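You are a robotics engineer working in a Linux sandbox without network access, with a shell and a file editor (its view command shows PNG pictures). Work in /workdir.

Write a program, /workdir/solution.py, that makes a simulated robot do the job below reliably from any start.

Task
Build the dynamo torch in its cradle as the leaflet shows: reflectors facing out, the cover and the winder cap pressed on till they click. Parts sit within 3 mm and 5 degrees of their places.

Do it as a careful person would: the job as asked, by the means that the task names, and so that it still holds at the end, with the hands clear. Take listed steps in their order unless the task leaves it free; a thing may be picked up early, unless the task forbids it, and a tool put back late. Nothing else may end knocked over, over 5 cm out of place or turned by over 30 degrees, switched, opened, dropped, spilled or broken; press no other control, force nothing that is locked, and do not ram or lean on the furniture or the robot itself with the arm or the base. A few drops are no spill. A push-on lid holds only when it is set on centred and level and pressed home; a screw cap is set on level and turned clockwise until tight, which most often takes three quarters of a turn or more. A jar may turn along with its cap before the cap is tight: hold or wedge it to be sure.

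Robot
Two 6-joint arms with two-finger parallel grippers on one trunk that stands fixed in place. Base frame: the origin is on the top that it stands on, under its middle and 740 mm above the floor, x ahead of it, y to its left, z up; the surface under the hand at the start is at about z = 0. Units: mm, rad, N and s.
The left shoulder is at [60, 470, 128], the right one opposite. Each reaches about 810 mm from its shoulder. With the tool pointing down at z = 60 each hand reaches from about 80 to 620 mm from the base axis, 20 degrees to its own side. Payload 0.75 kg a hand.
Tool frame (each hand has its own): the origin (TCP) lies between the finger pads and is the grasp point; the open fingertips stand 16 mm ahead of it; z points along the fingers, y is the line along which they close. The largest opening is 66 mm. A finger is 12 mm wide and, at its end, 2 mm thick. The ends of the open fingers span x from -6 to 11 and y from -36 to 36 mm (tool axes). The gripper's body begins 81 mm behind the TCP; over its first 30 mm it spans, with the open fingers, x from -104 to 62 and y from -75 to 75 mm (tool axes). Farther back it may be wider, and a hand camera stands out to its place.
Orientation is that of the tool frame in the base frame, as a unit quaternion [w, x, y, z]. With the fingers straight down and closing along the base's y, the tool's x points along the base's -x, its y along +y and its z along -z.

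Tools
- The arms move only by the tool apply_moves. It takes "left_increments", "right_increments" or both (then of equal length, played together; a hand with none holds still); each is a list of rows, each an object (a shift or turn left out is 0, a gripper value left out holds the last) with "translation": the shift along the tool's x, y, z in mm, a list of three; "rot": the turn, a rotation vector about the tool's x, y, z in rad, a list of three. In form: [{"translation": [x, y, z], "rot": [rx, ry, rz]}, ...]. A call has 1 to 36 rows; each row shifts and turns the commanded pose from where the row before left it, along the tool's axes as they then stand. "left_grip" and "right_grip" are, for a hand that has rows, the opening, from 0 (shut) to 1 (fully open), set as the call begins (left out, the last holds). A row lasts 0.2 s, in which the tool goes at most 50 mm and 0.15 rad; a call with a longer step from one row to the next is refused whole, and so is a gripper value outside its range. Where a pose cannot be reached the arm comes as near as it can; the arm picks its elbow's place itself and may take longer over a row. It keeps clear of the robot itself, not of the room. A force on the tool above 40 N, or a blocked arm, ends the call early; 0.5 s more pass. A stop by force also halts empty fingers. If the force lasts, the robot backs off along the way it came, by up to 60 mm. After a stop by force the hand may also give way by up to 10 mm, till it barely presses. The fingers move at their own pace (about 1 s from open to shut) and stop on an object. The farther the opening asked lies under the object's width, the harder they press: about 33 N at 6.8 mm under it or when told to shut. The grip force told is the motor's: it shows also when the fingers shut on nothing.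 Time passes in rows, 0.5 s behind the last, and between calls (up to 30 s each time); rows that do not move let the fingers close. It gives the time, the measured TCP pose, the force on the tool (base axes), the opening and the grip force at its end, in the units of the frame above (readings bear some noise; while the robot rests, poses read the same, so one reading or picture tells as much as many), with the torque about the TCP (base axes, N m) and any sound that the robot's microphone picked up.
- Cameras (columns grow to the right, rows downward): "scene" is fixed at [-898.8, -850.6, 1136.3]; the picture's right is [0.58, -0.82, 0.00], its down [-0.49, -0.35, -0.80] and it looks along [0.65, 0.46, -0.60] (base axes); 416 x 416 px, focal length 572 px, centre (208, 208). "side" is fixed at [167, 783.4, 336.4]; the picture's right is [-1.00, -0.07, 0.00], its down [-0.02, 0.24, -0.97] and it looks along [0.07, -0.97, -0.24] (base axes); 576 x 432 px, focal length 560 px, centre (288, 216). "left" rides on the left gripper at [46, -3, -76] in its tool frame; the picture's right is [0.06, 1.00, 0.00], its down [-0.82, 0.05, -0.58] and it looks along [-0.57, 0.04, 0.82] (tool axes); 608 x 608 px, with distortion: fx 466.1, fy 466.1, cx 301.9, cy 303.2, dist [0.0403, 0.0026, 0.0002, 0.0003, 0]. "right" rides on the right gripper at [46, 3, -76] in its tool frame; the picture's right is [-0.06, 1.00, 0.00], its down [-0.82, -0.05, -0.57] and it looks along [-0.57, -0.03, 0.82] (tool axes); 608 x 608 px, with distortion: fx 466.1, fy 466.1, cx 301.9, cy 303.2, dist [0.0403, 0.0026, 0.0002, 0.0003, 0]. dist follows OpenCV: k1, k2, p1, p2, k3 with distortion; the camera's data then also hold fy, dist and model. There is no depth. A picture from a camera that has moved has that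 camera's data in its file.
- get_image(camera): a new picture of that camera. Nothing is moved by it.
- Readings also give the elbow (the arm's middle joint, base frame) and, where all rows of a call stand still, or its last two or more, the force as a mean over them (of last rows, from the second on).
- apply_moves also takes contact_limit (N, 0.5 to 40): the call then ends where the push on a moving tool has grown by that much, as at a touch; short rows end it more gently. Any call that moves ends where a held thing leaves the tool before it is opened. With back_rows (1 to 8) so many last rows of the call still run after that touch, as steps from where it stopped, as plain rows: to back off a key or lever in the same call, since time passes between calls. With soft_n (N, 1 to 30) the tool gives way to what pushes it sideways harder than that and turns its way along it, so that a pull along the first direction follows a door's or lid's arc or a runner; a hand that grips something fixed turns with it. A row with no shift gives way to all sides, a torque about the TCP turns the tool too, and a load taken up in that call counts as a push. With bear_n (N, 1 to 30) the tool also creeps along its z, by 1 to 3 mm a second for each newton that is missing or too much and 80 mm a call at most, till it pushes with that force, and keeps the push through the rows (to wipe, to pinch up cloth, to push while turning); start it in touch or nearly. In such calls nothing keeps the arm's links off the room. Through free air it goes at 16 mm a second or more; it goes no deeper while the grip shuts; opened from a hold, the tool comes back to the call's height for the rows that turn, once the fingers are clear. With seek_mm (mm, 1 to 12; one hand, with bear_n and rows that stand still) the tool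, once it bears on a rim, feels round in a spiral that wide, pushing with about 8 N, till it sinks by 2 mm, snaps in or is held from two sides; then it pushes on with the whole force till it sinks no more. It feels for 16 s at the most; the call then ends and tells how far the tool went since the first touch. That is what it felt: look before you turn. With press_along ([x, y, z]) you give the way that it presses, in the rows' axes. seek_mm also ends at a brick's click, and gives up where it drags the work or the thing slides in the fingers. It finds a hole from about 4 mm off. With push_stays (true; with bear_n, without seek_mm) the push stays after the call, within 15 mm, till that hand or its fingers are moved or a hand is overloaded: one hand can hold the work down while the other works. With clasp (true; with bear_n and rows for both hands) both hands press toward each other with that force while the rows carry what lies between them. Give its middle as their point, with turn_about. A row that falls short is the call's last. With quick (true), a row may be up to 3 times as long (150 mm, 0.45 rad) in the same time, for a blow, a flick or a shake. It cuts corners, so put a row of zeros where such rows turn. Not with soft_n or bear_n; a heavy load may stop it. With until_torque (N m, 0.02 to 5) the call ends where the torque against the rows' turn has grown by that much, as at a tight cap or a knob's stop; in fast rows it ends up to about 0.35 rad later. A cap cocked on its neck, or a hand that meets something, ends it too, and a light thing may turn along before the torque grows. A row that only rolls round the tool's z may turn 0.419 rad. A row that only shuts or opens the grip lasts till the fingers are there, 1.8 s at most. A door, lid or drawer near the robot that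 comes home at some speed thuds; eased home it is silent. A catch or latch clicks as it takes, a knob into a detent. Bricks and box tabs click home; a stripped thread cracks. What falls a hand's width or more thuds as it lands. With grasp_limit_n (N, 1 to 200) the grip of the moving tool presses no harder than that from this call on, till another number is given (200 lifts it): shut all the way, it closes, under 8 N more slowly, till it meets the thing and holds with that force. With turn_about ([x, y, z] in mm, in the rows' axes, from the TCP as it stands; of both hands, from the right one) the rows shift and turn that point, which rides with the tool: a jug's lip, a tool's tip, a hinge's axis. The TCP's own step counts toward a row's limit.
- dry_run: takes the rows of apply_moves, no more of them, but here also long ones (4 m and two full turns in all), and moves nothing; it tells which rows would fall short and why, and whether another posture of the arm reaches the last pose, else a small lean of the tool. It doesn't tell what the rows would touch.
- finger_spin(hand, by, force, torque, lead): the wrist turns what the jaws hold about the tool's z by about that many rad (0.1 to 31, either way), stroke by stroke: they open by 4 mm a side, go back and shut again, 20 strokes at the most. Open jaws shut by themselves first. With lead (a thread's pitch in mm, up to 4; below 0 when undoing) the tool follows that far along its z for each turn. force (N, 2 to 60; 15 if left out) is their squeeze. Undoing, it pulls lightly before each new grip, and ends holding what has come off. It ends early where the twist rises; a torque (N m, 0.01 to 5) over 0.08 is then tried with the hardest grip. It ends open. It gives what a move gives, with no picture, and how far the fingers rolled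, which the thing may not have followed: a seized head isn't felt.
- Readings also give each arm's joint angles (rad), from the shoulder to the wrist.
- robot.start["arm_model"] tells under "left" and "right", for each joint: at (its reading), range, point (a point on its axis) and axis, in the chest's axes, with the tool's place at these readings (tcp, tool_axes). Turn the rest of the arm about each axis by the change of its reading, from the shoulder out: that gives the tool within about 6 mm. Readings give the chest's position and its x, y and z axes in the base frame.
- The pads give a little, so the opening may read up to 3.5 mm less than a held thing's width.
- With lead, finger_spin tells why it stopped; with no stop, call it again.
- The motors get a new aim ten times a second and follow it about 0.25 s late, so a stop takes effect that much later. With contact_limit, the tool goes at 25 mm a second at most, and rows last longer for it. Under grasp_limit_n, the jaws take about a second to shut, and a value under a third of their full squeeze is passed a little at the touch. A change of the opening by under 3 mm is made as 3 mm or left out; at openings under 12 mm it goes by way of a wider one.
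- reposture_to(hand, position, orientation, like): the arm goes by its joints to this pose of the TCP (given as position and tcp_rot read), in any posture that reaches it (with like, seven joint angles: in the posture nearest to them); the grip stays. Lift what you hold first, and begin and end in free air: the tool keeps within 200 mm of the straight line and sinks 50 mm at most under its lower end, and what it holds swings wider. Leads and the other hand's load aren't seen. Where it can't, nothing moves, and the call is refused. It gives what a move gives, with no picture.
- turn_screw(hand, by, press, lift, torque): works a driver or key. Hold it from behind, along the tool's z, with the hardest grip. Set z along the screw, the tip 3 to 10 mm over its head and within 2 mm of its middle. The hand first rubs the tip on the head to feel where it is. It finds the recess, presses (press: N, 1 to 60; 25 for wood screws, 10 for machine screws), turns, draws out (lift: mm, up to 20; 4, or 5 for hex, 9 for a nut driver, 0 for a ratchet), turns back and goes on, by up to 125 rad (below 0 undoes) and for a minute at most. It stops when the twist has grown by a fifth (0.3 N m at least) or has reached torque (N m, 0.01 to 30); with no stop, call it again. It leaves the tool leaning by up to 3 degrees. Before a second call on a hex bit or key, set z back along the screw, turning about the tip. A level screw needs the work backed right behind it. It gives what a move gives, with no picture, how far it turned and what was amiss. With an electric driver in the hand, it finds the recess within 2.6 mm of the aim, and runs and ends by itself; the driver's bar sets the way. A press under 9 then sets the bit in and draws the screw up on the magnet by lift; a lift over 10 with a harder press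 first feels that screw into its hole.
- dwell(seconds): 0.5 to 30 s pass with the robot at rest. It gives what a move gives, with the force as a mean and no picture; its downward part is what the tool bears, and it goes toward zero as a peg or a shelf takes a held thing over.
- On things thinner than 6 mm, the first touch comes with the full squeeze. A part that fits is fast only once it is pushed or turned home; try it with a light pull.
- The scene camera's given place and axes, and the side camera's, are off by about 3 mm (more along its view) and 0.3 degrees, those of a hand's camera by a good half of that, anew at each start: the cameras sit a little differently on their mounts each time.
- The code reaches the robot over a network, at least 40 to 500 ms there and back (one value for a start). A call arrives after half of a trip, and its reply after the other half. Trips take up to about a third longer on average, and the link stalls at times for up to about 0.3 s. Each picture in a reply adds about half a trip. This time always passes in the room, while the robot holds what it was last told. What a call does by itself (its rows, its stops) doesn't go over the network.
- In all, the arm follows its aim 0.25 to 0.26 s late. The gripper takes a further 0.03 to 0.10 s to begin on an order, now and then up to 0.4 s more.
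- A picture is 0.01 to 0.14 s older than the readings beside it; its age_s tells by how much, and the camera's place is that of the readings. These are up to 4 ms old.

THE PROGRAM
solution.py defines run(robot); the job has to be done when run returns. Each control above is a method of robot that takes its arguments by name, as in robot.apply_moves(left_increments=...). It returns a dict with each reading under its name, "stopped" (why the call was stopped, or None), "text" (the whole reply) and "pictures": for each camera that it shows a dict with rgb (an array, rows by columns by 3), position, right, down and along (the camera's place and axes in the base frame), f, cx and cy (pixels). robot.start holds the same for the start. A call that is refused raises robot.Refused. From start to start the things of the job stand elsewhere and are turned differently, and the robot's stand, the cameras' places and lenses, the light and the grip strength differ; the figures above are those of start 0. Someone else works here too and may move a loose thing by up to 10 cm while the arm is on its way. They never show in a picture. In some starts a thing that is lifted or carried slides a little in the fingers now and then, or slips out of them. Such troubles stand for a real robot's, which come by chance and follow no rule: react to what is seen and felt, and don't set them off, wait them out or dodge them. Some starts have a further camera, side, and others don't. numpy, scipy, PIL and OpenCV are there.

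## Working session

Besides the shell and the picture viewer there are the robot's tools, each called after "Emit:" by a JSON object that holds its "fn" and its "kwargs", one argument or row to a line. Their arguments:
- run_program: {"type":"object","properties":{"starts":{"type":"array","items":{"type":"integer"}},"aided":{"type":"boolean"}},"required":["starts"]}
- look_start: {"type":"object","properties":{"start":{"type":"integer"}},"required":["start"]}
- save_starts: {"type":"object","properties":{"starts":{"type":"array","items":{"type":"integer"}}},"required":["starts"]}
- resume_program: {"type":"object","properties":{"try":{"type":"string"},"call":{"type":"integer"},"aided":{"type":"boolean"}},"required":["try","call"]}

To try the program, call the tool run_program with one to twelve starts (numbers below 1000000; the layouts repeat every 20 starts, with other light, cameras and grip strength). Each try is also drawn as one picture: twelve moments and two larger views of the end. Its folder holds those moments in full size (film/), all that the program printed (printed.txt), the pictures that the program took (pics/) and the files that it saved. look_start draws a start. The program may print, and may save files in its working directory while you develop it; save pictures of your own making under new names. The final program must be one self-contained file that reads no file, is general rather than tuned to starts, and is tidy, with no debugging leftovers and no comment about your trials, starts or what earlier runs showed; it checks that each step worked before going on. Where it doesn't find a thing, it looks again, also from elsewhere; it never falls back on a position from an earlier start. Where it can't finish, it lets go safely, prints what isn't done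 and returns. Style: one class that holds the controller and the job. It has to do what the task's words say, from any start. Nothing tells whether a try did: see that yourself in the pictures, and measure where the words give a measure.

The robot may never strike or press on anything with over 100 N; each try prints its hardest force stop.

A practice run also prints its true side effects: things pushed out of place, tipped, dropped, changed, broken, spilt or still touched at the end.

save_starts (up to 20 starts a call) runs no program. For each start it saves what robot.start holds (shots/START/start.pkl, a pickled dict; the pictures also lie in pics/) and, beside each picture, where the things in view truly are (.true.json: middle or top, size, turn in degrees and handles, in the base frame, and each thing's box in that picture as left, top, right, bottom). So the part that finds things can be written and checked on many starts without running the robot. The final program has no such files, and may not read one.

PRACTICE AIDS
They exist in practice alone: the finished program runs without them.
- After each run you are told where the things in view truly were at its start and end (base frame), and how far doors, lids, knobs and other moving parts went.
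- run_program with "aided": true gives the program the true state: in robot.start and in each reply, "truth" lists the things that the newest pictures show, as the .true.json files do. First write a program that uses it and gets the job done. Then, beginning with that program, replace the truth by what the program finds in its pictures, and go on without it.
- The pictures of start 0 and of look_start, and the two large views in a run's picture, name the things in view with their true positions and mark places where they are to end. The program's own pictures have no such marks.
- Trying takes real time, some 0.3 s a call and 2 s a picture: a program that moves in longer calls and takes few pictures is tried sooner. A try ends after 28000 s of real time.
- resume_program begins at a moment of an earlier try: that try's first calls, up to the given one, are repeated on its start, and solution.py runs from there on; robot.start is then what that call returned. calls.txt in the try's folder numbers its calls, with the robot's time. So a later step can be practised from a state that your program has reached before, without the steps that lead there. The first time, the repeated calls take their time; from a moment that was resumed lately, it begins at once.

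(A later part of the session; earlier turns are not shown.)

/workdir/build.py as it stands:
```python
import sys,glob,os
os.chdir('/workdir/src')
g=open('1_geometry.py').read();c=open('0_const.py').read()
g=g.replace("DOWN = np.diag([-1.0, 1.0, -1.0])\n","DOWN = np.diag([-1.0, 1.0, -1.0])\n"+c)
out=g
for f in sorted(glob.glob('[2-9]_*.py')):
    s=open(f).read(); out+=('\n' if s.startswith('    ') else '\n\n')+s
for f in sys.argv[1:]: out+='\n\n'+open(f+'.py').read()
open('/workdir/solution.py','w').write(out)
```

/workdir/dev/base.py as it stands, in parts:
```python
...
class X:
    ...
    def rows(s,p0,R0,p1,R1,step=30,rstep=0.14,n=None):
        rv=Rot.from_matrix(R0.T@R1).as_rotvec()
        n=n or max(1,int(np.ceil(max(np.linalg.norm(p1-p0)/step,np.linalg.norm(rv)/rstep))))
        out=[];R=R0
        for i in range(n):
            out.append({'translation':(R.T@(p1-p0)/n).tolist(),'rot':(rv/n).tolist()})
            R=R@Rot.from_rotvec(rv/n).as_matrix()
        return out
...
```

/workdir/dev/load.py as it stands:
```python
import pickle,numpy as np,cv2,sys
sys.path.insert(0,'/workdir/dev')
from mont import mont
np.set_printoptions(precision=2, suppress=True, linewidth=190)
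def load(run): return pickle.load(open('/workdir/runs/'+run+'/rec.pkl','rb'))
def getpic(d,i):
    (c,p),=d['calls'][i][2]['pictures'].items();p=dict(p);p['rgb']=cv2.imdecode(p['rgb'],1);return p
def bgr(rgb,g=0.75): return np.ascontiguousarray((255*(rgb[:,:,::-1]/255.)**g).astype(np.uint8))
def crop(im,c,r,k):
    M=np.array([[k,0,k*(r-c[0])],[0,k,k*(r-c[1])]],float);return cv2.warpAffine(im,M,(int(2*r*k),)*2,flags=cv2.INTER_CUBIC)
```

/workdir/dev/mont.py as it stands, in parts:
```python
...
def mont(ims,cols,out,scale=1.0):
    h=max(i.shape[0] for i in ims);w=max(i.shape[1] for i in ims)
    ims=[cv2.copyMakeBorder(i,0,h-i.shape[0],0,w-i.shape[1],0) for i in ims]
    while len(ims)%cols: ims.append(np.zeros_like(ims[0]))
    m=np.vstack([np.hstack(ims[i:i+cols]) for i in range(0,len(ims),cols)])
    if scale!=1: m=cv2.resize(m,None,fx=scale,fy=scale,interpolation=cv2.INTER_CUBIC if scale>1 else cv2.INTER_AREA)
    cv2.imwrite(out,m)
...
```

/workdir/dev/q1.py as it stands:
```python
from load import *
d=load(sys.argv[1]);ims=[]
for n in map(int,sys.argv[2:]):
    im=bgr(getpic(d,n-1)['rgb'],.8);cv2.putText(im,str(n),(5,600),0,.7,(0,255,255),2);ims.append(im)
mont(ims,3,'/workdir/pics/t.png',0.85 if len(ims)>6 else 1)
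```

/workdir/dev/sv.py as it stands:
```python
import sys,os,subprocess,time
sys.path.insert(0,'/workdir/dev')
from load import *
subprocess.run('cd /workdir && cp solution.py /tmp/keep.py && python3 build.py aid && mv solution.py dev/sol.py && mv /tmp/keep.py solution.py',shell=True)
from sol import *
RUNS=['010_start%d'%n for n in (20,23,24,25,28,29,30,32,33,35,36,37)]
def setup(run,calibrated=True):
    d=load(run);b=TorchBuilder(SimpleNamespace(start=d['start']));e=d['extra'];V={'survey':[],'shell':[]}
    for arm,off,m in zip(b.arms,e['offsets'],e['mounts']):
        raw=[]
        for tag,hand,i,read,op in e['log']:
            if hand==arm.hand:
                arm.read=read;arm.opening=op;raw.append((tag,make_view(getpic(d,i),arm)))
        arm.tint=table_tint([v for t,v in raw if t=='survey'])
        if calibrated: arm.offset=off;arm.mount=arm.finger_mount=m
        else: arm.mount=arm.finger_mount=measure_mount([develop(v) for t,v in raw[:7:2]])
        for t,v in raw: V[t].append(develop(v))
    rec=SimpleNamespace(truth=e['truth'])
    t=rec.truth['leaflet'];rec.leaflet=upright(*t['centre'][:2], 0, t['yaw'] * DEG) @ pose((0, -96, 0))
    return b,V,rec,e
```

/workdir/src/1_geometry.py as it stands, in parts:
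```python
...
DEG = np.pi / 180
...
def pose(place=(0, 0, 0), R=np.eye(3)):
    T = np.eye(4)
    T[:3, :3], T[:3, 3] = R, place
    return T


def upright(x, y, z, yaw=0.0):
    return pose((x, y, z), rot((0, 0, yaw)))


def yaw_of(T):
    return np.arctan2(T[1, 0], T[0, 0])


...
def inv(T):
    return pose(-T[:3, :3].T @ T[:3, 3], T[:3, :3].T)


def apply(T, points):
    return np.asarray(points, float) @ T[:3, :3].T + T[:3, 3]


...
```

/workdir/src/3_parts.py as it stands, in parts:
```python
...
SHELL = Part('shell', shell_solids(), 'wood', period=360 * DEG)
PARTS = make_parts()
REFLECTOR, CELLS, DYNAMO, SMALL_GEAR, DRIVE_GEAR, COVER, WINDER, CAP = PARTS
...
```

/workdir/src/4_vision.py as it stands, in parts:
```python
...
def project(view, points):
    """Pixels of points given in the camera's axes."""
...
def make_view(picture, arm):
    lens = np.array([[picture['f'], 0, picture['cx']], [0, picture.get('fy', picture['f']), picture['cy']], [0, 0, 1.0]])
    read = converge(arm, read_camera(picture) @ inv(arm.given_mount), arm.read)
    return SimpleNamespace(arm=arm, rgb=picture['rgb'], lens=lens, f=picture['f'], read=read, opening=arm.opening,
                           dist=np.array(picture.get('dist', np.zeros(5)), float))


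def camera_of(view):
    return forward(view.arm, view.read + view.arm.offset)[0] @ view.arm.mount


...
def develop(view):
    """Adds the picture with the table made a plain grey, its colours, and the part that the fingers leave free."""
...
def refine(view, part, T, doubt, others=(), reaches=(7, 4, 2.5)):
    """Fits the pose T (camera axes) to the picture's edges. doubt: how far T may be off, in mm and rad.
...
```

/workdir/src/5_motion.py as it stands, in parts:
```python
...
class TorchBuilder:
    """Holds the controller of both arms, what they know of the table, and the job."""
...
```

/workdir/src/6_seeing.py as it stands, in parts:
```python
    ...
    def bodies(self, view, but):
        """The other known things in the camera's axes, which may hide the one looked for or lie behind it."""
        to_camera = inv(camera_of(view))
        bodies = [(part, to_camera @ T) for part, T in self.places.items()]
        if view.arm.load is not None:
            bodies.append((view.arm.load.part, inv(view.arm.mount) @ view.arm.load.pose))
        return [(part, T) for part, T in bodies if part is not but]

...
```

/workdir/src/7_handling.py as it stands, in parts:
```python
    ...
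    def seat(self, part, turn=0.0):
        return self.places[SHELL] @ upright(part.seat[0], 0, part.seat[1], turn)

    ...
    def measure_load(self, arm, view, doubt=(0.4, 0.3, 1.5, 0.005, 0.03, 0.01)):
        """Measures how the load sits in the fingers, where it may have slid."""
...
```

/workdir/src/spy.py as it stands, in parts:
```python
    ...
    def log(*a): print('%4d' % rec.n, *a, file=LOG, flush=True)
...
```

```bash
cd /workdir && cat > dev/rs.py <<'E'
from sv import *
BY={p.name:p for p in [SHELL]+PARTS}
class Replay:
    def __init__(s,run):
        s.d=load(run);s.b=TorchBuilder(SimpleNamespace(start=s.d['start']));s.S={e[0]:e for e in s.d['extra']}
        s.log=open('/workdir/runs/'+run+'/log.txt').read().split('\n')
    def at(s,n):
        _,hand,read,op,off,m,tint,places,ld,truth=s.S[n][:10];b=s.b
        arm=b.arms[hand=='right'];arm.read=read;arm.opening=op;arm.offset=off;arm.mount=m;arm.tint=tint
        b.places={BY[k]:T for k,T in places.items()};s.truth=truth
        arm.load=None if ld is None else SimpleNamespace(part=BY[ld[0]],pose=ld[1])
        return develop(make_view(getpic(s.d,n-1),arm))
def draw(v,fits,k=3,c=None,r=100):
    im=bgr(v.rgb,.8)
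    c=np.array(c if c is not None else project(v,fits[0].pose[:3,3]));im=crop(im,c,r,k)
    for f in fits:
        if not f.fit: continue
        for p,g in zip(project(v,apply(f.pose,f.edges.points)),f.good):
            q=(p-c+r)*k;cv2.circle(im,(int(q[0]*16),int(q[1]*16)),16,(0,255,0) if g else (255,0,255),-1,cv2.LINE_AA,4)
    return im
E
cat > dev/m1.py <<'E'
from rs import *
R=Replay(sys.argv[1]);a,z=int(sys.argv[2]),int(sys.argv[3]);b=R.b
for n in R.S:
    if not a<=n<=z: continue
    v=R.at(n);arm=v.arm
    if arm.load is None: continue
    p=arm.load.part;b.measure_load(arm,v);cam=camera_of(v)
    f=refine(v,SHELL,inv(cam)@b.places[SHELL],(1,1,.5,.004,.004,.01),b.bodies(v,SHELL))
    f2=refine(v,SHELL,inv(cam)@b.places[SHELL],(3,3,3,.03,.03,.03),b.bodies(v,SHELL))
    S=upright(p.seat[0],0,p.seat[1]);L=inv(arm.mount)@arm.load.pose
    print(n,'model',(inv(b.places[SHELL]@S)@cam@L)[:3,3],'pic',*[((inv(g.pose@S)@L)[:3,3] if g.fit else None,g.count) for g in (f,f2)],'yaw',round(yaw_of(inv(b.places[SHELL])@cam@arm.mount.T[:4,:4]*0+inv(b.places[SHELL])@cam@inv(arm.mount))/DEG))
E
cd dev && python3 m1.py 013_start111 519 838
```

```text
519 model [227.07 -91.59 -40.53] pic (None, 0) (None, 0) yaw -84
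522 model [-1.35  0.26 29.37] pic (array([-1.35, -0.02, 29.63]), np.int64(118)) (array([-1.11, -0.14, 29.65]), np.int64(118)) yaw -180
527 model [-1.64  0.97  5.45] pic (array([-1.64,  0.7 ,  5.9 ]), np.int64(81)) (array([-1.33, -0.05,  6.  ]), np.int64(81)) yaw 180
533 model [-1.5   0.72  5.47] pic (array([-1.5 ,  0.85,  5.89]), np.int64(106)) (array([-1.22,  0.47,  5.94]), np.int64(106)) yaw -180
539 model [-1.46  0.19  5.68] pic (array([-1.46,  0.14,  6.  ]), np.int64(106)) (array([-1.26,  0.07,  6.01]), np.int64(106)) yaw -180
545 model [-1.33  0.31  5.75] pic (array([-1.31,  0.22,  5.98]), np.int64(104)) (array([-1.07,  0.2 ,  5.98]), np.int64(104)) yaw -180
553 model [0.2  0.03 5.58] pic (array([0.21, 0.01, 5.91]), np.int64(107)) (array([ 0.46, -0.84,  6.02]), np.int64(88)) yaw 180
558 model [-0.55  0.43  5.9 ] pic (array([-0.51,  0.5 ,  5.93]), np.int64(107)) (array([-0.36,  0.4 ,  5.93]), np.int64(107)) yaw 180
564 model [-0.43 -0.13  5.66] pic (array([-0.4 , -0.31,  5.9 ]), np.int64(106)) (array([-0.14, -1.03,  5.97]), np.int64(92)) yaw -180
570 model [0.68 0.8  5.62] pic (array([0.69, 0.62, 5.9 ]), np.int64(79)) (array([ 0.89, -0.15,  5.98]), np.int64(80)) yaw 180
579 model [-1.74 -0.88  5.58] pic (array([-1.72, -0.91,  5.89]), np.int64(107)) (array([-1.53, -1.15,  5.89]), np.int64(106)) yaw 180
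588 model [-0.52 -0.59  5.8 ] pic (array([-0.52, -0.61,  6.14]), np.int64(106)) (array([-0.34, -0.72,  6.16]), np.int64(105)) yaw 180
596 model [ 0.52 -0.36  5.51] pic (array([ 0.53, -0.47,  5.88]), np.int64(106)) (array([ 0.75, -0.56,  5.89]), np.int64(105)) yaw 180
601 model [0.38 0.33 5.4 ] pic (array([ 0.37, -0.09,  5.85]), np.int64(81)) (array([ 0.65, -0.83,  5.93]), np.int64(81)) yaw -180
607 model [ 0.39 -0.84  5.61] pic (array([ 0.42, -0.94,  5.83]), np.int64(108)) (array([ 0.59, -1.13,  5.81]), np.int64(107)) yaw 180
613 model [-1.66  1.59  5.64] pic (array([-1.66,  1.26,  5.97]), np.int64(81)) (array([-1.44,  0.46,  6.08]), np.int64(81)) yaw -180
620 model [ 0.84 -0.17  5.65] pic (array([ 0.85, -0.24,  5.92]), np.int64(106)) (array([ 1.04, -0.27,  5.92]), np.int64(106)) yaw -180
627 model [-1.5   1.69  5.55] pic (array([-1.51,  1.52,  5.99]), np.int64(80)) (array([-1.27,  0.73,  6.11]), np.int64(79)) yaw 180
633 model [-1.23  1.34  5.82] pic (array([-1.2 ,  1.08,  5.95]), np.int64(79)) (array([-0.94,  0.34,  6.03]), np.int64(81)) yaw 180
642 model [0.49 0.75 5.45] pic (array([0.49, 0.54, 5.87]), np.int64(81)) (array([ 0.74, -0.25,  5.97]), np.int64(81)) yaw -180
648 model [-0.62 -1.49  5.57] pic (array([-0.61, -1.62,  5.88]), np.int64(106)) (array([-0.36, -1.69,  5.89]), np.int64(106)) yaw 180
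657 model [0.52 0.6  5.51] pic (array([0.53, 0.58, 5.8 ]), np.int64(107)) (array([0.71, 0.53, 5.8 ]), np.int64(107)) yaw -180
663 model [-0.96  1.57  5.38] pic (array([-0.97,  1.6 ,  5.84]), np.int64(80)) (array([-0.7 ,  0.83,  5.96]), np.int64(80)) yaw 180
669 model [0.93 0.99 5.76] pic (array([0.95, 0.66, 5.98]), np.int64(80)) (array([ 1.14, -0.11,  6.06]), np.int64(81)) yaw 180
676 model [ 0.68 -0.06  5.43] pic (array([0.67, 0.04, 5.79]), np.int64(105)) (array([ 0.89, -0.15,  5.81]), np.int64(104)) yaw 180
682 model [-0.23 -2.06  5.67] pic (array([-0.21, -2.19,  5.89]), np.int64(106)) (array([-0.04, -2.31,  5.89]), np.int64(106)) yaw 180
688 model [-0.75  2.8   5.41] pic (array([-0.76,  2.57,  5.91]), np.int64(80)) (array([-0.51,  1.8 ,  6.04]), np.int64(81)) yaw 180
693 model [116.43  -2.22 -36.02] pic (array([116.96,  -2.37, -36.17]), np.int64(20)) (array([118.06,  -2.27, -28.92]), np.int64(34)) yaw -84
714 model [117.45  -1.79 -40.59] pic (array([118.34,  -2.22, -40.85]), np.int64(16)) (array([118.12,  -2.21, -41.5 ]), np.int64(16)) yaw -84
717 model [-1.36 -0.35 26.28] pic (array([-1.36, -0.46, 26.53]), np.int64(118)) (array([-1.12, -0.61, 26.56]), np.int64(118)) yaw 180
726 model [-0.42  0.4   5.67] pic (array([-0.41,  0.18,  5.93]), np.int64(108)) (array([-0.13, -0.35,  5.99]), np.int64(99)) yaw 180
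732 model [0.15 0.34 5.4 ] pic (array([0.14, 0.24, 5.89]), np.int64(107)) (array([0.42, 0.05, 5.92]), np.int64(107)) yaw 180
737 model [-0.95  0.62  5.64] pic (array([-0.94,  0.44,  5.88]), np.int64(109)) (array([-0.77,  0.23,  5.89]), np.int64(109)) yaw 180
746 model [-0.89 -0.04  5.43] pic (array([-0.89, -0.15,  5.85]), np.int64(109)) (array([-0.69, -0.3 ,  5.87]), np.int64(109)) yaw 180
752 model [0.5  0.03 5.67] pic (array([ 0.52, -0.28,  5.84]), np.int64(108)) (array([ 0.71, -0.4 ,  5.84]), np.int64(108)) yaw -180
758 model [-0.71 -0.57  5.6 ] pic (array([-0.7 , -0.84,  5.87]), np.int64(108)) (array([-0.46, -0.91,  5.87]), np.int64(106)) yaw 180
764 model [ 0.15 -0.7   5.82] pic (array([ 0.18, -0.8 ,  5.9 ]), np.int64(107)) (array([ 0.39, -0.91,  5.88]), np.int64(108)) yaw -180
772 model [0.69 0.45 5.43] pic (array([0.66, 0.  , 5.88]), np.int64(81)) (array([ 0.88, -0.75,  5.98]), np.int64(83)) yaw -180
779 model [-0.56  1.18  5.58] pic (array([-0.55,  1.23,  5.95]), np.int64(109)) (array([-0.27,  1.12,  5.98]), np.int64(108)) yaw -180
785 model [-1.4  -0.97  5.61] pic (array([-1.41, -1.18,  5.98]), np.int64(108)) (array([-1.22, -1.27,  5.99]), np.int64(108)) yaw -180
791 model [ 0.19 -0.42  5.62] pic (array([ 0.19, -0.71,  6.03]), np.int64(107)) (array([ 0.42, -0.84,  6.04]), np.int64(107)) yaw 180
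797 model [-0.95  2.06  5.54] pic (array([-0.96,  1.7 ,  5.92]), np.int64(82)) (array([-0.72,  0.97,  6.04]), np.int64(83)) yaw -180
804 model [-0.12  1.75  5.47] pic (array([-0.13,  1.53,  5.88]), np.int64(82)) (array([0.13, 0.79, 6.01]), np.int64(82)) yaw -180
810 model [1.49 0.26 5.59] pic (array([ 1.49, -0.05,  5.87]), np.int64(107)) (array([ 1.69, -0.71,  5.96]), np.int64(93)) yaw 180
818 model [-0.83 -1.88  5.63] pic (array([-0.81, -1.95,  5.81]), np.int64(106)) (array([-0.61, -2.14,  5.8 ]), np.int64(106)) yaw -180
826 model [-2.29  1.15  0.98] pic (array([-2.27,  0.86,  1.25]), np.int64(79)) (array([-2.01,  0.13,  1.34]), np.int64(81)) yaw 180
```

```bash
cd /workdir/dev && python3 q1.py 013_start111 490 522 527 553 826 838
```

```text
(no output)
```

View /workdir/pics/t.png

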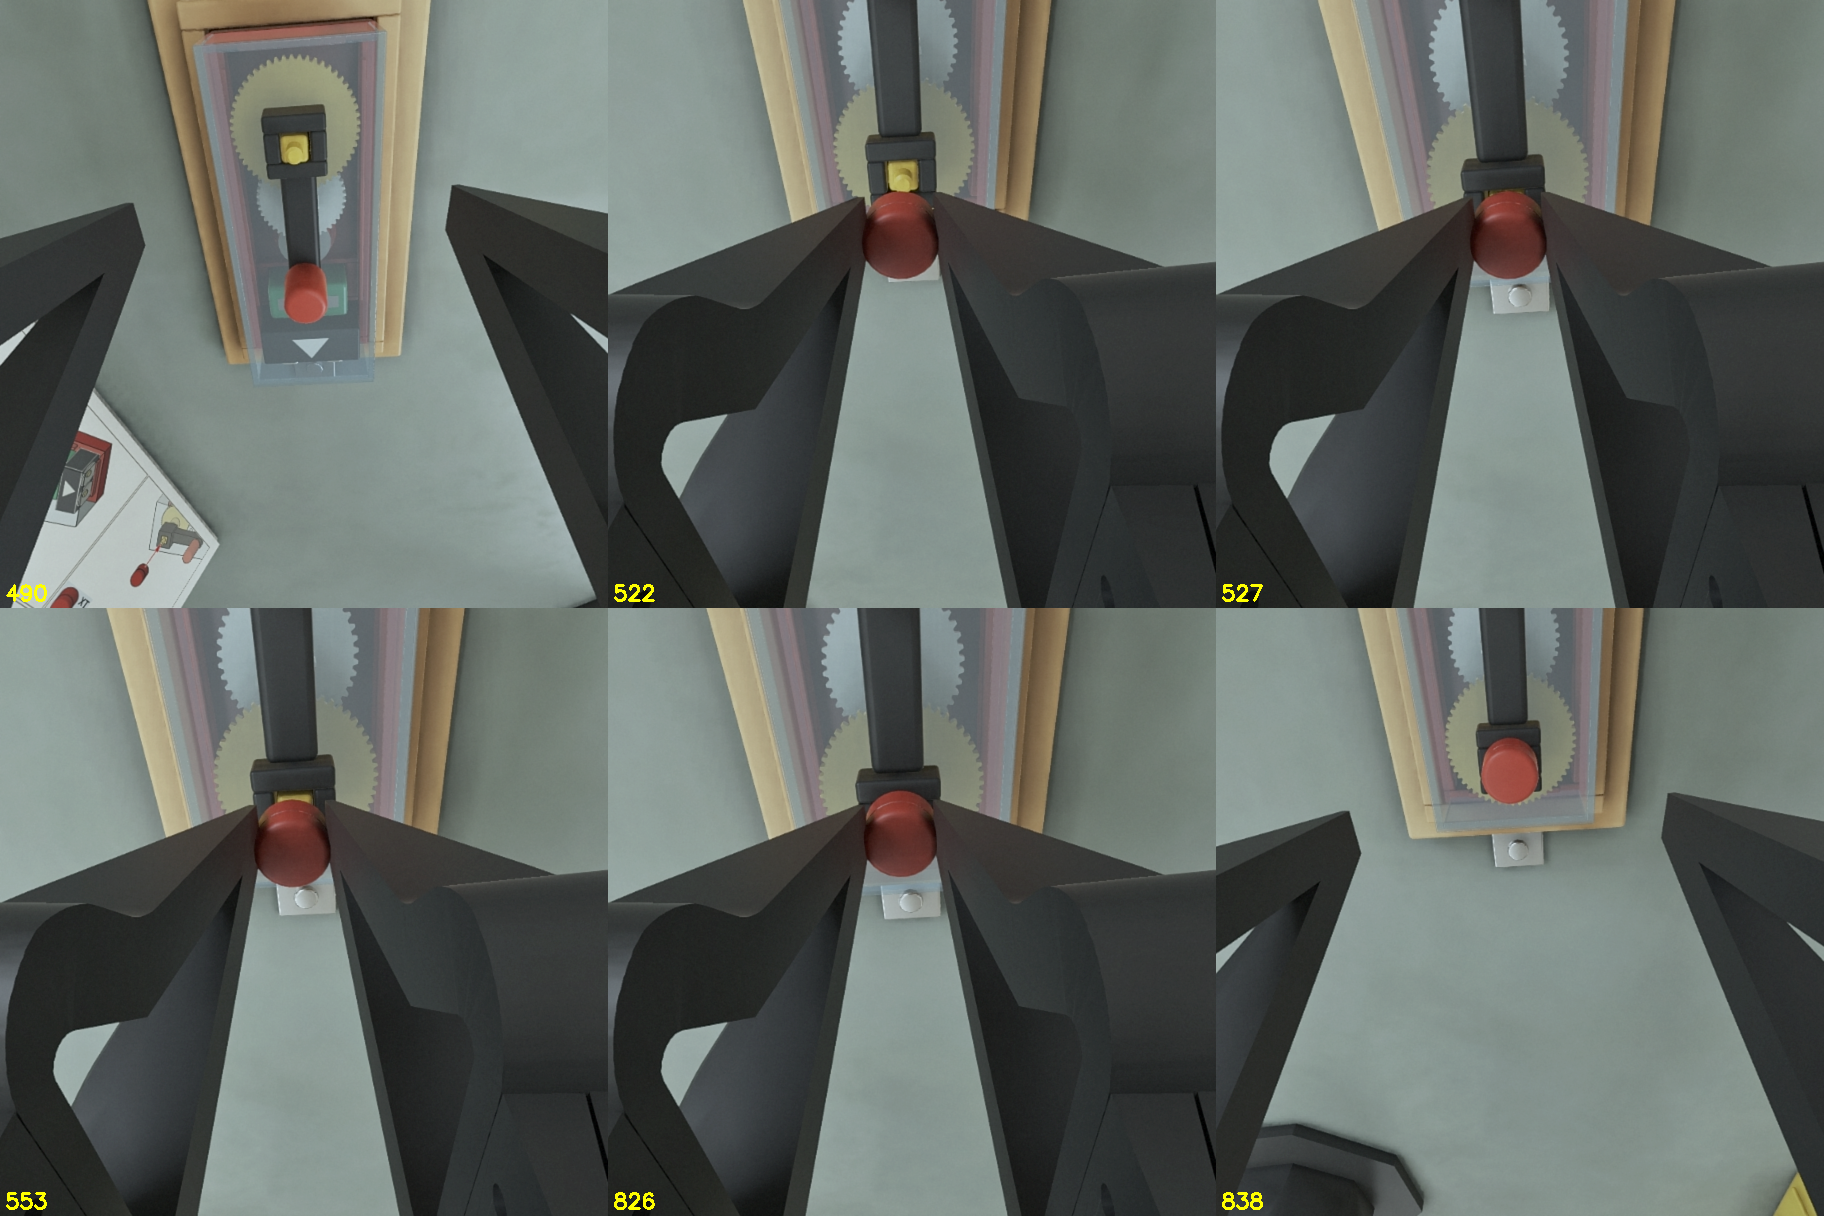

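```bash
cd /workdir && cat > dev/m2.py <<'E'
from rs import *
import glob,re
def episodes(R):
    """(part, hover call, final picture call, pecks)"""
    out=[];hov=None
    for l in R.log:
        if 'seat fit' in l: hov=int(l.split()[0]);k=0
        if 'lower' in l and hov: last=int(l.split()[0])+1;k+=1
        if 'seated' in l: out.append((BY[l.split('seated ')[1].split(' fit')[0]],hov,last,k));hov=None
    return out
RUNS=[f.split('/')[-2] for f in sorted(glob.glob('/workdir/runs/01[123]_*/log.txt'))]
if __name__=='__main__':
  ims=[];rows={}
  for run in RUNS:
    R=Replay(run);b=R.b
    for p,h,e,k in episodes(R):
        if p not in (CAP,WINDER): continue
        v=R.at(h);b.measure_load(v.arm,v);cam=camera_of(v)
        f0=refine(v,SHELL,inv(cam)@b.places[SHELL],(1,1,.5,.004,.004,.01),b.bodies(v,SHELL))
        f=refine(v,DRIVE_GEAR,inv(cam)@b.places[DRIVE_GEAR],(1.5,1.5,.4,.004,.004,.05),b.bodies(v,DRIVE_GEAR),(9,6,4,2.5))
        S=b.seat(p);o=lambda T:(inv(S)@T)[:3,3]
        s0=o(cam@f0.pose@upright(43,0,p.seat[1])) if f0.fit else np.zeros(3)
        s1=o(cam@f.pose@upright(0,0,p.seat[1]-37)) if f.fit else np.zeros(3)
        ims.append(draw(v,[f],3,project(v,apply(inv(cam)@b.places[DRIVE_GEAR],(0,0,24))),45))
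        ty=round(yaw_of(inv(S)@cam@inv(v.arm.mount))/DEG)
        v=R.at(e);b.measure_load(v.arm,v);fin=o(camera_of(v)@inv(v.arm.mount)@v.arm.load.pose)
        rows.setdefault(p.name,[]).append((run[4:],k,ty,'shell',s0[:2],'gear',s1,'%.2f %d'%(f.fit,f.count),'final',fin,'load',v.arm.load.pose[[0,2],3]))
  for n,r in rows.items():
    print(n)
    for x in r: print(*x)
  mont(ims,6,'/workdir/pics/t.png',1)
E
cd dev && python3 m2.py
```

```text
winder
start1 1 179 shell [-0.02 -0.03] gear [0. 0. 0.] 0.00 0 final [-1.46  0.42 -0.25] load [ 3.3  19.01]
start4 1 180 shell [ 0.01 -0.01] gear [0. 0. 0.] 0.00 0 final [-1.77  0.24  1.3 ] load [ 4.18 17.47]
start100 1 -179 shell [-0.06  0.19] gear [0. 0. 0.] 0.00 0 final [-1.11  0.76  0.46] load [ 2.69 18.66]
start103 2 -180 shell [-0.06  0.31] gear [0. 0. 0.] 0.00 0 final [-0.74 -0.07  1.72] load [ 2.07 15.92]
start105 1 0 shell [0.13 0.17] gear [ 1.29 -0.16 -0.01] 0.46 30 final [0.4  0.06 0.33] load [ 2.2  17.84]
start106 1 179 shell [-0.03  0.16] gear [0. 0. 0.] 0.00 0 final [-0.42  0.09  1.64] load [ 3.23 15.92]
start107 1 1 shell [0.12 0.36] gear [ 1.01 -0.23 -0.  ] 0.39 34 final [-0.01  0.56  0.34] load [ 1.29 18.54]
start108 1 0 shell [ 0.03 -0.1 ] gear [ 1.28 -0.17 -0.02] 0.40 25 final [ 0.35 -0.22  0.53] load [ 3.59 15.11]
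start109 1 179 shell [-0.11  0.34] gear [0. 0. 0.] 0.00 0 final [-0.73  0.39  2.08] load [ 2.95 18.48]
start110 1 -1 shell [ 0.01 -0.06] gear [ 1.17 -0.43 -0.02] 0.43 18 final [-0.12 -0.4   0.17] load [ 3.79 16.51]
start111 1 -1 shell [0.26 0.46] gear [ 1.03 -0.52 -0.01] 0.28 18 final [0.35 0.42 0.34] load [ 1.08 17.43]
start112 1 -180 shell [-0.    0.44] gear [0. 0. 0.] 0.00 0 final [-1.28  0.76  1.6 ] load [ 4.19 17.4 ]
start113 1 -179 shell [-0.07  0.08] gear [0. 0. 0.] 0.00 0 final [-1.51  0.79  1.56] load [ 4.47 15.31]
start114 1 0 shell [ 0.42 -0.26] gear [ 1.63 -0.14 -0.03] 0.50 16 final [ 0.36 -0.31  0.14] load [ 3.05 18.28]
start115 1 -179 shell [-0.04 -0.09] gear [0. 0. 0.] 0.00 0 final [-0.91  0.27 -0.29] load [ 2.02 19.39]
start117 1 1 shell [0.01 0.24] gear [ 0.41 -0.81 -0.01] 0.33 26 final [0.31 0.33 0.33] load [ 1.61 15.97]
start118 1 -180 shell [-0.07  0.22] gear [0. 0. 0.] 0.00 0 final [-1.37  0.64  1.42] load [ 2.38 16.68]
start119 1 -1 shell [-0.17 -0.19] gear [ 1.65 -0.26 -0.02] 0.38 18 final [-0.3  -0.06 -2.65] load [ 1.45 19.78]
winder cap
start1 1 180 shell [-0.07  0.08] gear [-0.68  0.15  0.02] 0.78 39 final [-1.25  0.81  1.07] load [ 1.67 16.93]
start4 1 180 shell [ 0.01 -0.17] gear [-0.6   0.04 -0.02] 0.80 36 final [-0.53  0.11  0.98] load [ 2.29 17.4 ]
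start100 1 -180 shell [-0.09  0.09] gear [-1.01  0.68 -0.  ] 0.80 39 final [-1.91  0.66  0.94] load [ 2.2  17.76]
start103 1 0 shell [0.4  0.28] gear [ 1.45 -0.19 -0.02] 0.86 44 final [1.73 0.48 0.52] load [ 1.72 18.27]
start105 1 0 shell [0.18 0.21] gear [ 0.07 -0.45  0.02] 0.90 36 final [0.79 0.53 1.04] load [ 1.41 16.66]
start106 1 180 shell [-0.04 -0.04] gear [-0.29  0.36  0.04] 0.83 44 final [-0.36 -0.03  1.03] load [ 1.95 17.14]
start107 1 180 shell [-0.08 -0.18] gear [-1.5  -0.06  0.  ] 0.82 42 final [-1.35  0.2   0.69] load [ 2.74 18.55]
start108 1 0 shell [ 0.09 -0.  ] gear [ 0.67 -0.02 -0.05] 0.84 41 final [1.2  0.56 1.12] load [ 2.8  18.47]
start109 2 -180 shell [-0.17  0.26] gear [-0.26 -0.22  0.01] 0.86 36 final [-0.61  0.5   1.21] load [ 2.05 18.29]
start110 2 0 shell [ 0.05 -0.21] gear [ 0.06 -0.86  0.01] 0.80 39 final [0.76 0.03 1.46] load [ 2.5  18.05]
start111 16 180 shell [-0.   0.1] gear [-1.81  0.97 -0.05] 0.77 33 final [-2.29  1.15  0.98] load [ 1.93 20.99]
start112 5 -180 shell [-0.04  0.46] gear [-1.29 -0.07 -0.04] 0.81 44 final [-1.26  0.89  1.33] load [ 2.45 19.16]
start113 1 0 shell [ 1.05 -0.23] gear [ 1.39 -0.08 -0.05] 0.72 39 final [2.32 0.12 1.27] load [ 3.22 17.3 ]
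start114 22 0 shell [0.42 0.18] gear [ 0.74  0.31 -0.06] 0.80 40 final [2.84 0.19 1.4 ] load [ 1.87 17.88]
start115 1 -180 shell [-0.02 -0.23] gear [-0.84 -0.53  0.  ] 0.82 40 final [-0.69 -0.2  -0.49] load [ 3.34 17.8 ]
start117 1 0 shell [0.17 0.39] gear [ 0.08  0.35 -0.04] 0.81 42 final [1.41 0.55 0.67] load [ 3.09 18.48]
start118 1 0 shell [0.6  0.14] gear [1.05 0.18 0.  ] 0.76 39 final [1.26 0.38 0.33] load [ 2.68 17.96]
start119 3 0 shell [ 0.08 -0.08] gear [ 1.12  0.49 -0.04] 0.86 43 final [0.92 1.05 1.24] load [ 2.03 18.01]
```

View /workdir/pics/t.png

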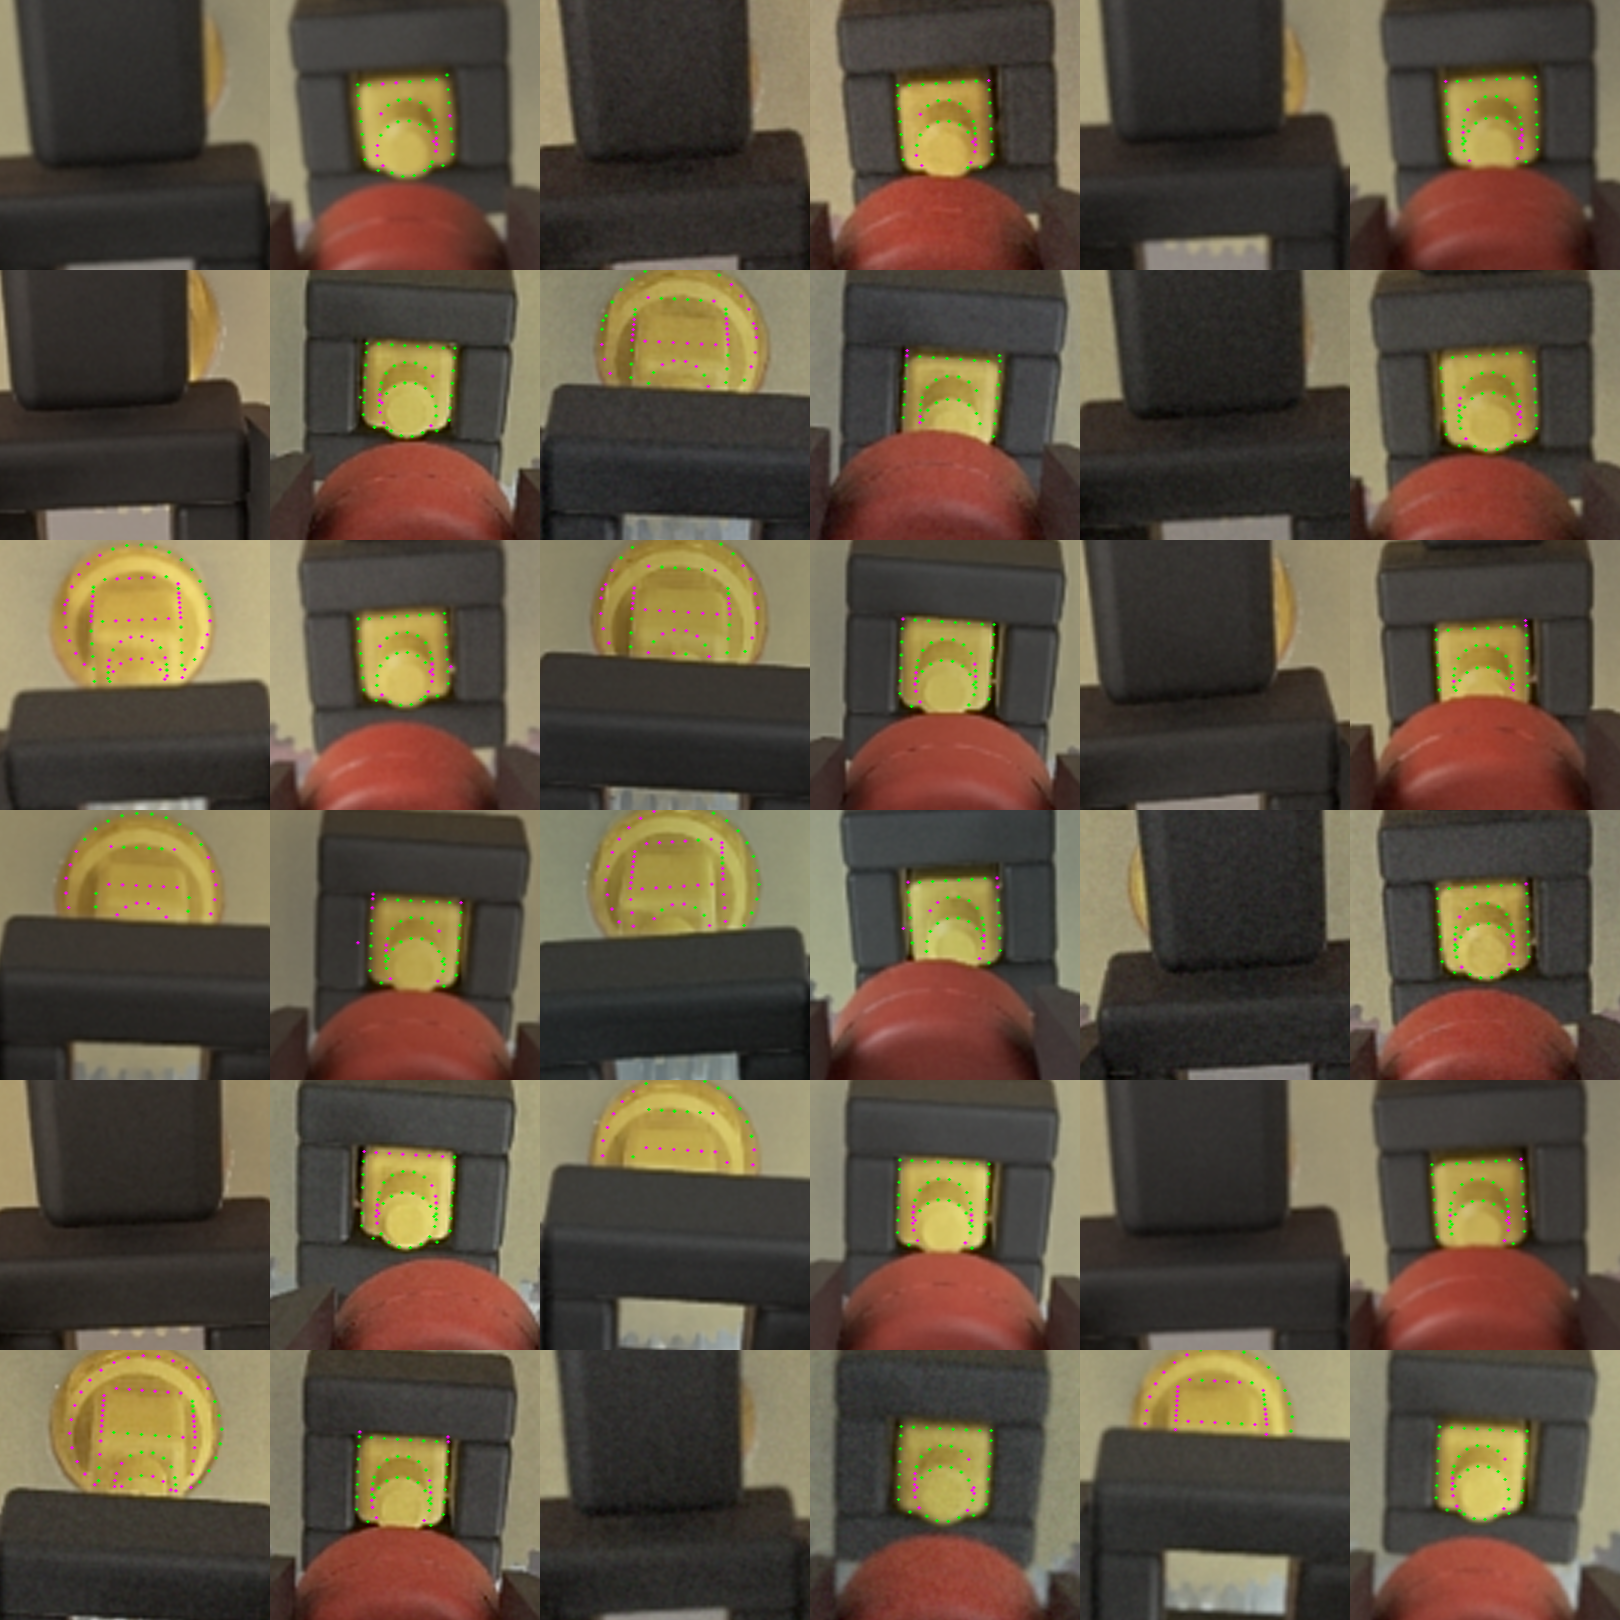

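```bash
cd /workdir && tail -n 62 runs/013_start114/log.txt | cut -c1-150 | grep -v "load fit"; grep -n "small gear" -A6 runs/012_start110/log.txt | cut -c1-150 | sed -n 8,30p; cat > dev/m3.py <<'E'
from m2 import *
rows={};ims=[]
for run in RUNS:
    R=Replay(run);b=R.b
    for p,h,e,k in episodes(R):
        if p.name!=sys.argv[1]: continue
        v=R.at(h);l0=v.arm.load.pose[[0,2],3];f=b.measure_load(v.arm,v);cam=camera_of(v)
        f0=refine(v,SHELL,inv(cam)@b.places[SHELL],(1,1,.5,.004,.004,.01),b.bodies(v,SHELL))
        S=b.seat(p);o=lambda T:(inv(S)@T)[:3,3]
        s0=o(cam@f0.pose@upright(p.seat[0],0,p.seat[1])) if f0.fit else np.zeros(3)
        ims.append(draw(v,[f,f0],2,project(v,f.pose[:3,3])-(0,20),100))
        Rt=(inv(S)@cam@inv(v.arm.mount))[:3,:3]
        v=R.at(e);b.measure_load(v.arm,v);fin=o(camera_of(v)@inv(v.arm.mount)@v.arm.load.pose)
        print(run[4:],k,'shell',Rt.T@s0,'final-shell (tool)',Rt.T@((fin-s0)*(1,1,0)),'z %.1f'%fin[2],'load',l0,v.arm.load.pose[[0,2],3],'%.2f %d'%(f.fit,f.count))
mont(ims,5,'/workdir/pics/t.png',1)
E
cd dev; python3 m3.py "small gear"
```

```text
 460    seat fit 0.87 n 168 [ 0.42 -0.26 -0.07]
 472    lower [0. 0.] from [-0.38 -0.34 14.25] to [ 0.08 -0.33 -0.43] 
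 480    seated winder fit 0.82 n 182 [-0.14 -0.36  0.31  0.51 -1.56 -0.2 ] T [351.0, 109.0, 62.0] y-83.0 t1
 480 == plan winder cap left gap 59 
 483 locate winder cap True suits 0.96 fit 0.96 n 48 [-1.02  0.54  0.3   0.  ] [205.14 260.02   0.3 ] 0 T [207.0, 260.0, 6.0] y64.0 t0
 483 == plan winder cap left gap 59 
 486 locate winder cap True suits 0.95 fit 0.94 n 50 [-0.02 -0.17  0.05  0.  ] [205.11 259.85   0.35] 0 T [207.0, 260.0, 6.0] y64.0 t0
 488 locate winder cap True suits 0.95 fit 0.94 n 50 [-0.06  0.25 -0.2  -0.  ] [205.05 260.1    0.15] 0 T [207.0, 260.0, 6.0] y64.0 t0
 497    seat fit 0.95 n 176 [-0.42 -0.18 -0.06]
 502    lower [0. 0.] from [-0.3   0.19  9.07] to [-0.72 -0.82  5.4 ] 
 511    lower [0. 0.] from [-0.47 -1.04  9.94] to [-0.95 -0.9   5.95] 
 517    lower [0.25 0.  ] from [-0.25 -0.43  9.78] to [0.3  0.28 5.99] 
 526    lower [-0.25  0.  ] from [0.65 0.45 7.65] to [-0.25 -0.21  5.86] 
 535    lower [-0.25  0.75] from [-0.58 -0.28  9.85] to [-0.69 -0.08  5.96] 
 541    lower [ 0.75 -0.5 ] from [ 0.02 -0.55 10.03] to [ 0.37 -0.37  5.93] 
 549    lower [-0.25  1.  ] from [-0.74  0.58  8.43] to [-0.88  0.58  6.14] 
 558    lower [0.25 1.  ] from [0.68 0.95 8.78] to [-0.41  1.96  5.98] 
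 567    lower [0.5  0.75] from [0.08 0.24 8.62] to [-0.62  0.12  6.22] 
 576    lower [0.75 0.75] from [0.91 0.59 8.34] to [-0.37  0.53  6.05] 
 582    lower [ 0.75 -0.75] from [ 0.49 -0.23  9.17] to [ 0.07 -0.12  5.96] 
 591    lower [1.   0.75] from [1.44 0.53 8.39] to [ 0.27 -0.15  6.09] 
 598    lower [1.   0.75] from [0.91 0.38 8.58] to [0.7  1.12 5.99] 
 606    lower [ 0.5  -1.25] from [ 0.49 -1.62  9.58] to [ 0.76 -1.23  5.98] 
 615    lower [1.5 0. ] from [ 2.29 -0.    7.91] to [ 1.17 -0.23  5.43] 
 622    lower [ 0.  -1.5] from [ 0.21 -0.79  8.62] to [-1.3  -1.6   5.72] 
 628    lower [ 0.  -1.5] from [ 0.01 -0.83  8.35] to [-0.54 -1.15  5.95] 
 635    lower [1.5  0.75] from [1.58 0.91 8.86] to [0.47 0.38 5.98] 
 641    lower [1.75 0.5 ] from [1.29 0.82 9.5 ] to [0.64 0.55 5.91] 
 650    lower [-1.75  0.5 ] from [-3.4   1.82  7.81] to [-2.94  0.94  5.64] 
 657    lower [ 0.25 -1.75] from [ 0.15 -2.1   8.72] to [-0.12 -2.19  5.83] 
 668    lower [-1.75  0.5 ] from [-0.94  0.62  8.36] to [-2.61  0.06  1.08] 
 672       heard snap
 673    press True 4 sank 1.1 F [2.2, -2.7, 18.7]
 679    seated winder cap fit 0.85 n 53 [-1.72 -0.75  0.49  0.09  0.96 -0.13] T [355.0, 85.0, 67.0] y162.0 t0
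 681 !! time 798.1 681 fitted 8
--
61: 236 == plan small gear left gap 102 
62: 239 locate small gear True suits 0.98 fit 0.85 n 106 [ 1.22 -1.19  0.42 -0.  ] [307.99 426.45   0.42] 0 T [304.0, 429.0, 7.0] y27.0 t0
63: 239 == plan small gear left gap 103 
64: 242 locate small gear True suits 0.99 fit 0.68 n 84 [-0.36  0.04  0.62 -0.  ] [307.63 426.49   1.03] 0 T [304.0, 429.0, 7.0] y27.0 t0
65: 244 locate small gear True suits 0.97 fit 0.66 n 82 [-0.02 -0.03  0.87 -0.  ] [307.61 426.46   1.91] 0 T [304.0, 429.0, 7.0] y27.0 t0
66- 250    load fit 0.50 n 29 [ 3.39 -0.01 19.72] [-0.01  0.32  0.  ] open 10.1
67- 253    load fit 0.48 n 35 [ 3.39 -0.   19.53] [-0.    0.05  0.  ] open 10.1
68- 253    seat fit 0.57 n 251 [-0.69  0.27 -0.14]
69- 259    lower [0. 0.] from [ 0.39 -0.76 12.44] to [-0.05 -1.13 12.36] 
70- 260    load fit 0.47 n 34 [ 3.39 -0.01 19.6 ] [ 0.01  0.22 -0.  ] open 10.1
71- 265    lower [0.   0.25] from [ 0.73  0.52 14.23] to [-0.53 -0.28 12.4 ] 
--
91: 345    seated small gear fit 0.60 n 81 [-1.53 -1.04  0.81 -0.13 -0.3   0.  ] T [368.0, 54.0, 36.0] y111.0 t0
92- 345 == plan drive gear right gap 90 [160. -80.]
93- 350 locate drive gear True suits 0.97 fit 0.71 n 177 [ -0.21   0.3   -0.11 -38.  ] [ 152.01 -143.03   -0.11] -38 T [151.0, -142.0, 15.0] y-37.0 t0
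94- 350 == plan drive gear right gap 101 [160. -80.]
95- 353 locate drive gear True suits 0.95 fit 0.73 n 157 [-0.91 -0.31 -0.11 -0.  ] [ 151.11 -142.71   -0.22] -38 T [151.0, -142.0, 15.0] y-37.0 t0
96- 355 locate drive gear True suits 0.97 fit 0.68 n 159 [ 0.26  0.1  -0.05 -0.  ] [ 151.38 -142.79   -0.26] -38 T [151.0, -142.0, 15.0] y-37.0 t0
97- 361    load fit 0.52 n 58 [ 2.67 -0.1  30.31] [-0.    0.82  0.12] open 6.6
start1 1 shell [0.33 0.12 0.39] final-shell (tool) [ 2.08 -0.5  -0.  ] z 2.4 load [ 1.25 18.95] [ 1.22 18.77] 0.46 34
start4 1 shell [-0.31 -0.06  0.52] final-shell (tool) [ 0.75 -0.35 -0.01] z 0.8 load [ 2.72 20.24] [ 2.83 19.56] 0.42 32
start100 1 shell [-0.05  0.07 -0.08] final-shell (tool) [0.59 0.53 0.01] z 0.6 load [ 0.7  19.81] [ 0.83 19.25] 0.39 28
start102 1 shell [0.63 0.49 0.23] final-shell (tool) [-0.06 -0.1   0.  ] z 0.4 load [ 1.74 21.68] [ 1.95 21.43] 0.38 28
start103 1 shell [0.41 0.   0.15] final-shell (tool) [ 1.15 -0.38 -0.  ] z 1.9 load [ 1.73 21.84] [ 1.73 21.56] 0.53 39
start105 1 shell [ 0.44 -0.02  0.27] final-shell (tool) [ 0.64 -0.34 -0.  ] z 1.5 load [ 2.21 21.38] [ 2.35 21.02] 0.52 40
start106 1 shell [ 0.93 -0.23  0.18] final-shell (tool) [ 0.66 -0.83 -0.  ] z 1.8 load [ 1.51 21.51] [ 1.74 22.89] 0.50 37
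start107 1 shell [ 0.52 -0.08  0.04] final-shell (tool) [ 1.09  0.68 -0.  ] z 1.7 load [ 2.28 18.74] [ 2.46 18.49] 0.51 37
start108 1 shell [-0.32  0.11  0.38] final-shell (tool) [ 0.42  0.07 -0.  ] z 1.1 load [ 2.21 21.58] [ 2.39 21.21] 0.51 39
start109 1 shell [-0.23  0.04  0.65] final-shell (tool) [ 0.74 -0.46 -0.02] z 0.2 load [ 2.82 21.65] [ 2.87 21.52] 0.49 36
start110 11 shell [ 0.69  0.27 -0.32] final-shell (tool) [ 1.61 -1.   -0.01] z 2.7 load [ 3.39 19.72] [ 3.34 19.68] 0.48 35
start111 23 shell [ 0.84 -0.07  0.11] final-shell (tool) [ 2.34  0.41 -0.02] z 3.1 load [ 3.58 19.18] [ 3.52 18.98] 0.44 34
start112 1 shell [0.73 0.61 0.36] final-shell (tool) [ 1.78 -0.15 -0.03] z 2.9 load [ 2.08 21.42] [ 2.1  21.31] 0.49 36
start113 1 shell [ 0.43  0.03 -0.04] final-shell (tool) [ 0.94  0.54 -0.01] z 1.3 load [ 1.76 19.17] [ 1.6  19.37] 0.51 38
start114 2 shell [0.99 0.27 0.05] final-shell (tool) [ 1.13 -0.03 -0.01] z 1.5 load [ 2.69 21.92] [ 2.91 21.35] 0.56 44
start115 1 shell [-0.33 -0.07  0.19] final-shell (tool) [ 0.65 -0.04 -0.  ] z 0.7 load [ 1.41 21.56] [ 1.56 21.06] 0.53 40
start117 1 shell [-0.11 -0.01  0.31] final-shell (tool) [ 1.55  0.21 -0.01] z 0.7 load [ 2.45 22.04] [ 2.55 21.4 ] 0.51 39
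start118 2 shell [-0.12 -0.27  0.15] final-shell (tool) [ 0.87 -0.27 -0.  ] z 1.2 load [ 3.18 21.11] [ 3.27 20.79] 0.45 33
start119 1 shell [0.36 0.16 0.5 ] final-shell (tool) [ 0.61  0.5  -0.01] z -0.0 load [ 0.77 22.17] [ 0.62 22.45] 0.51 36
```

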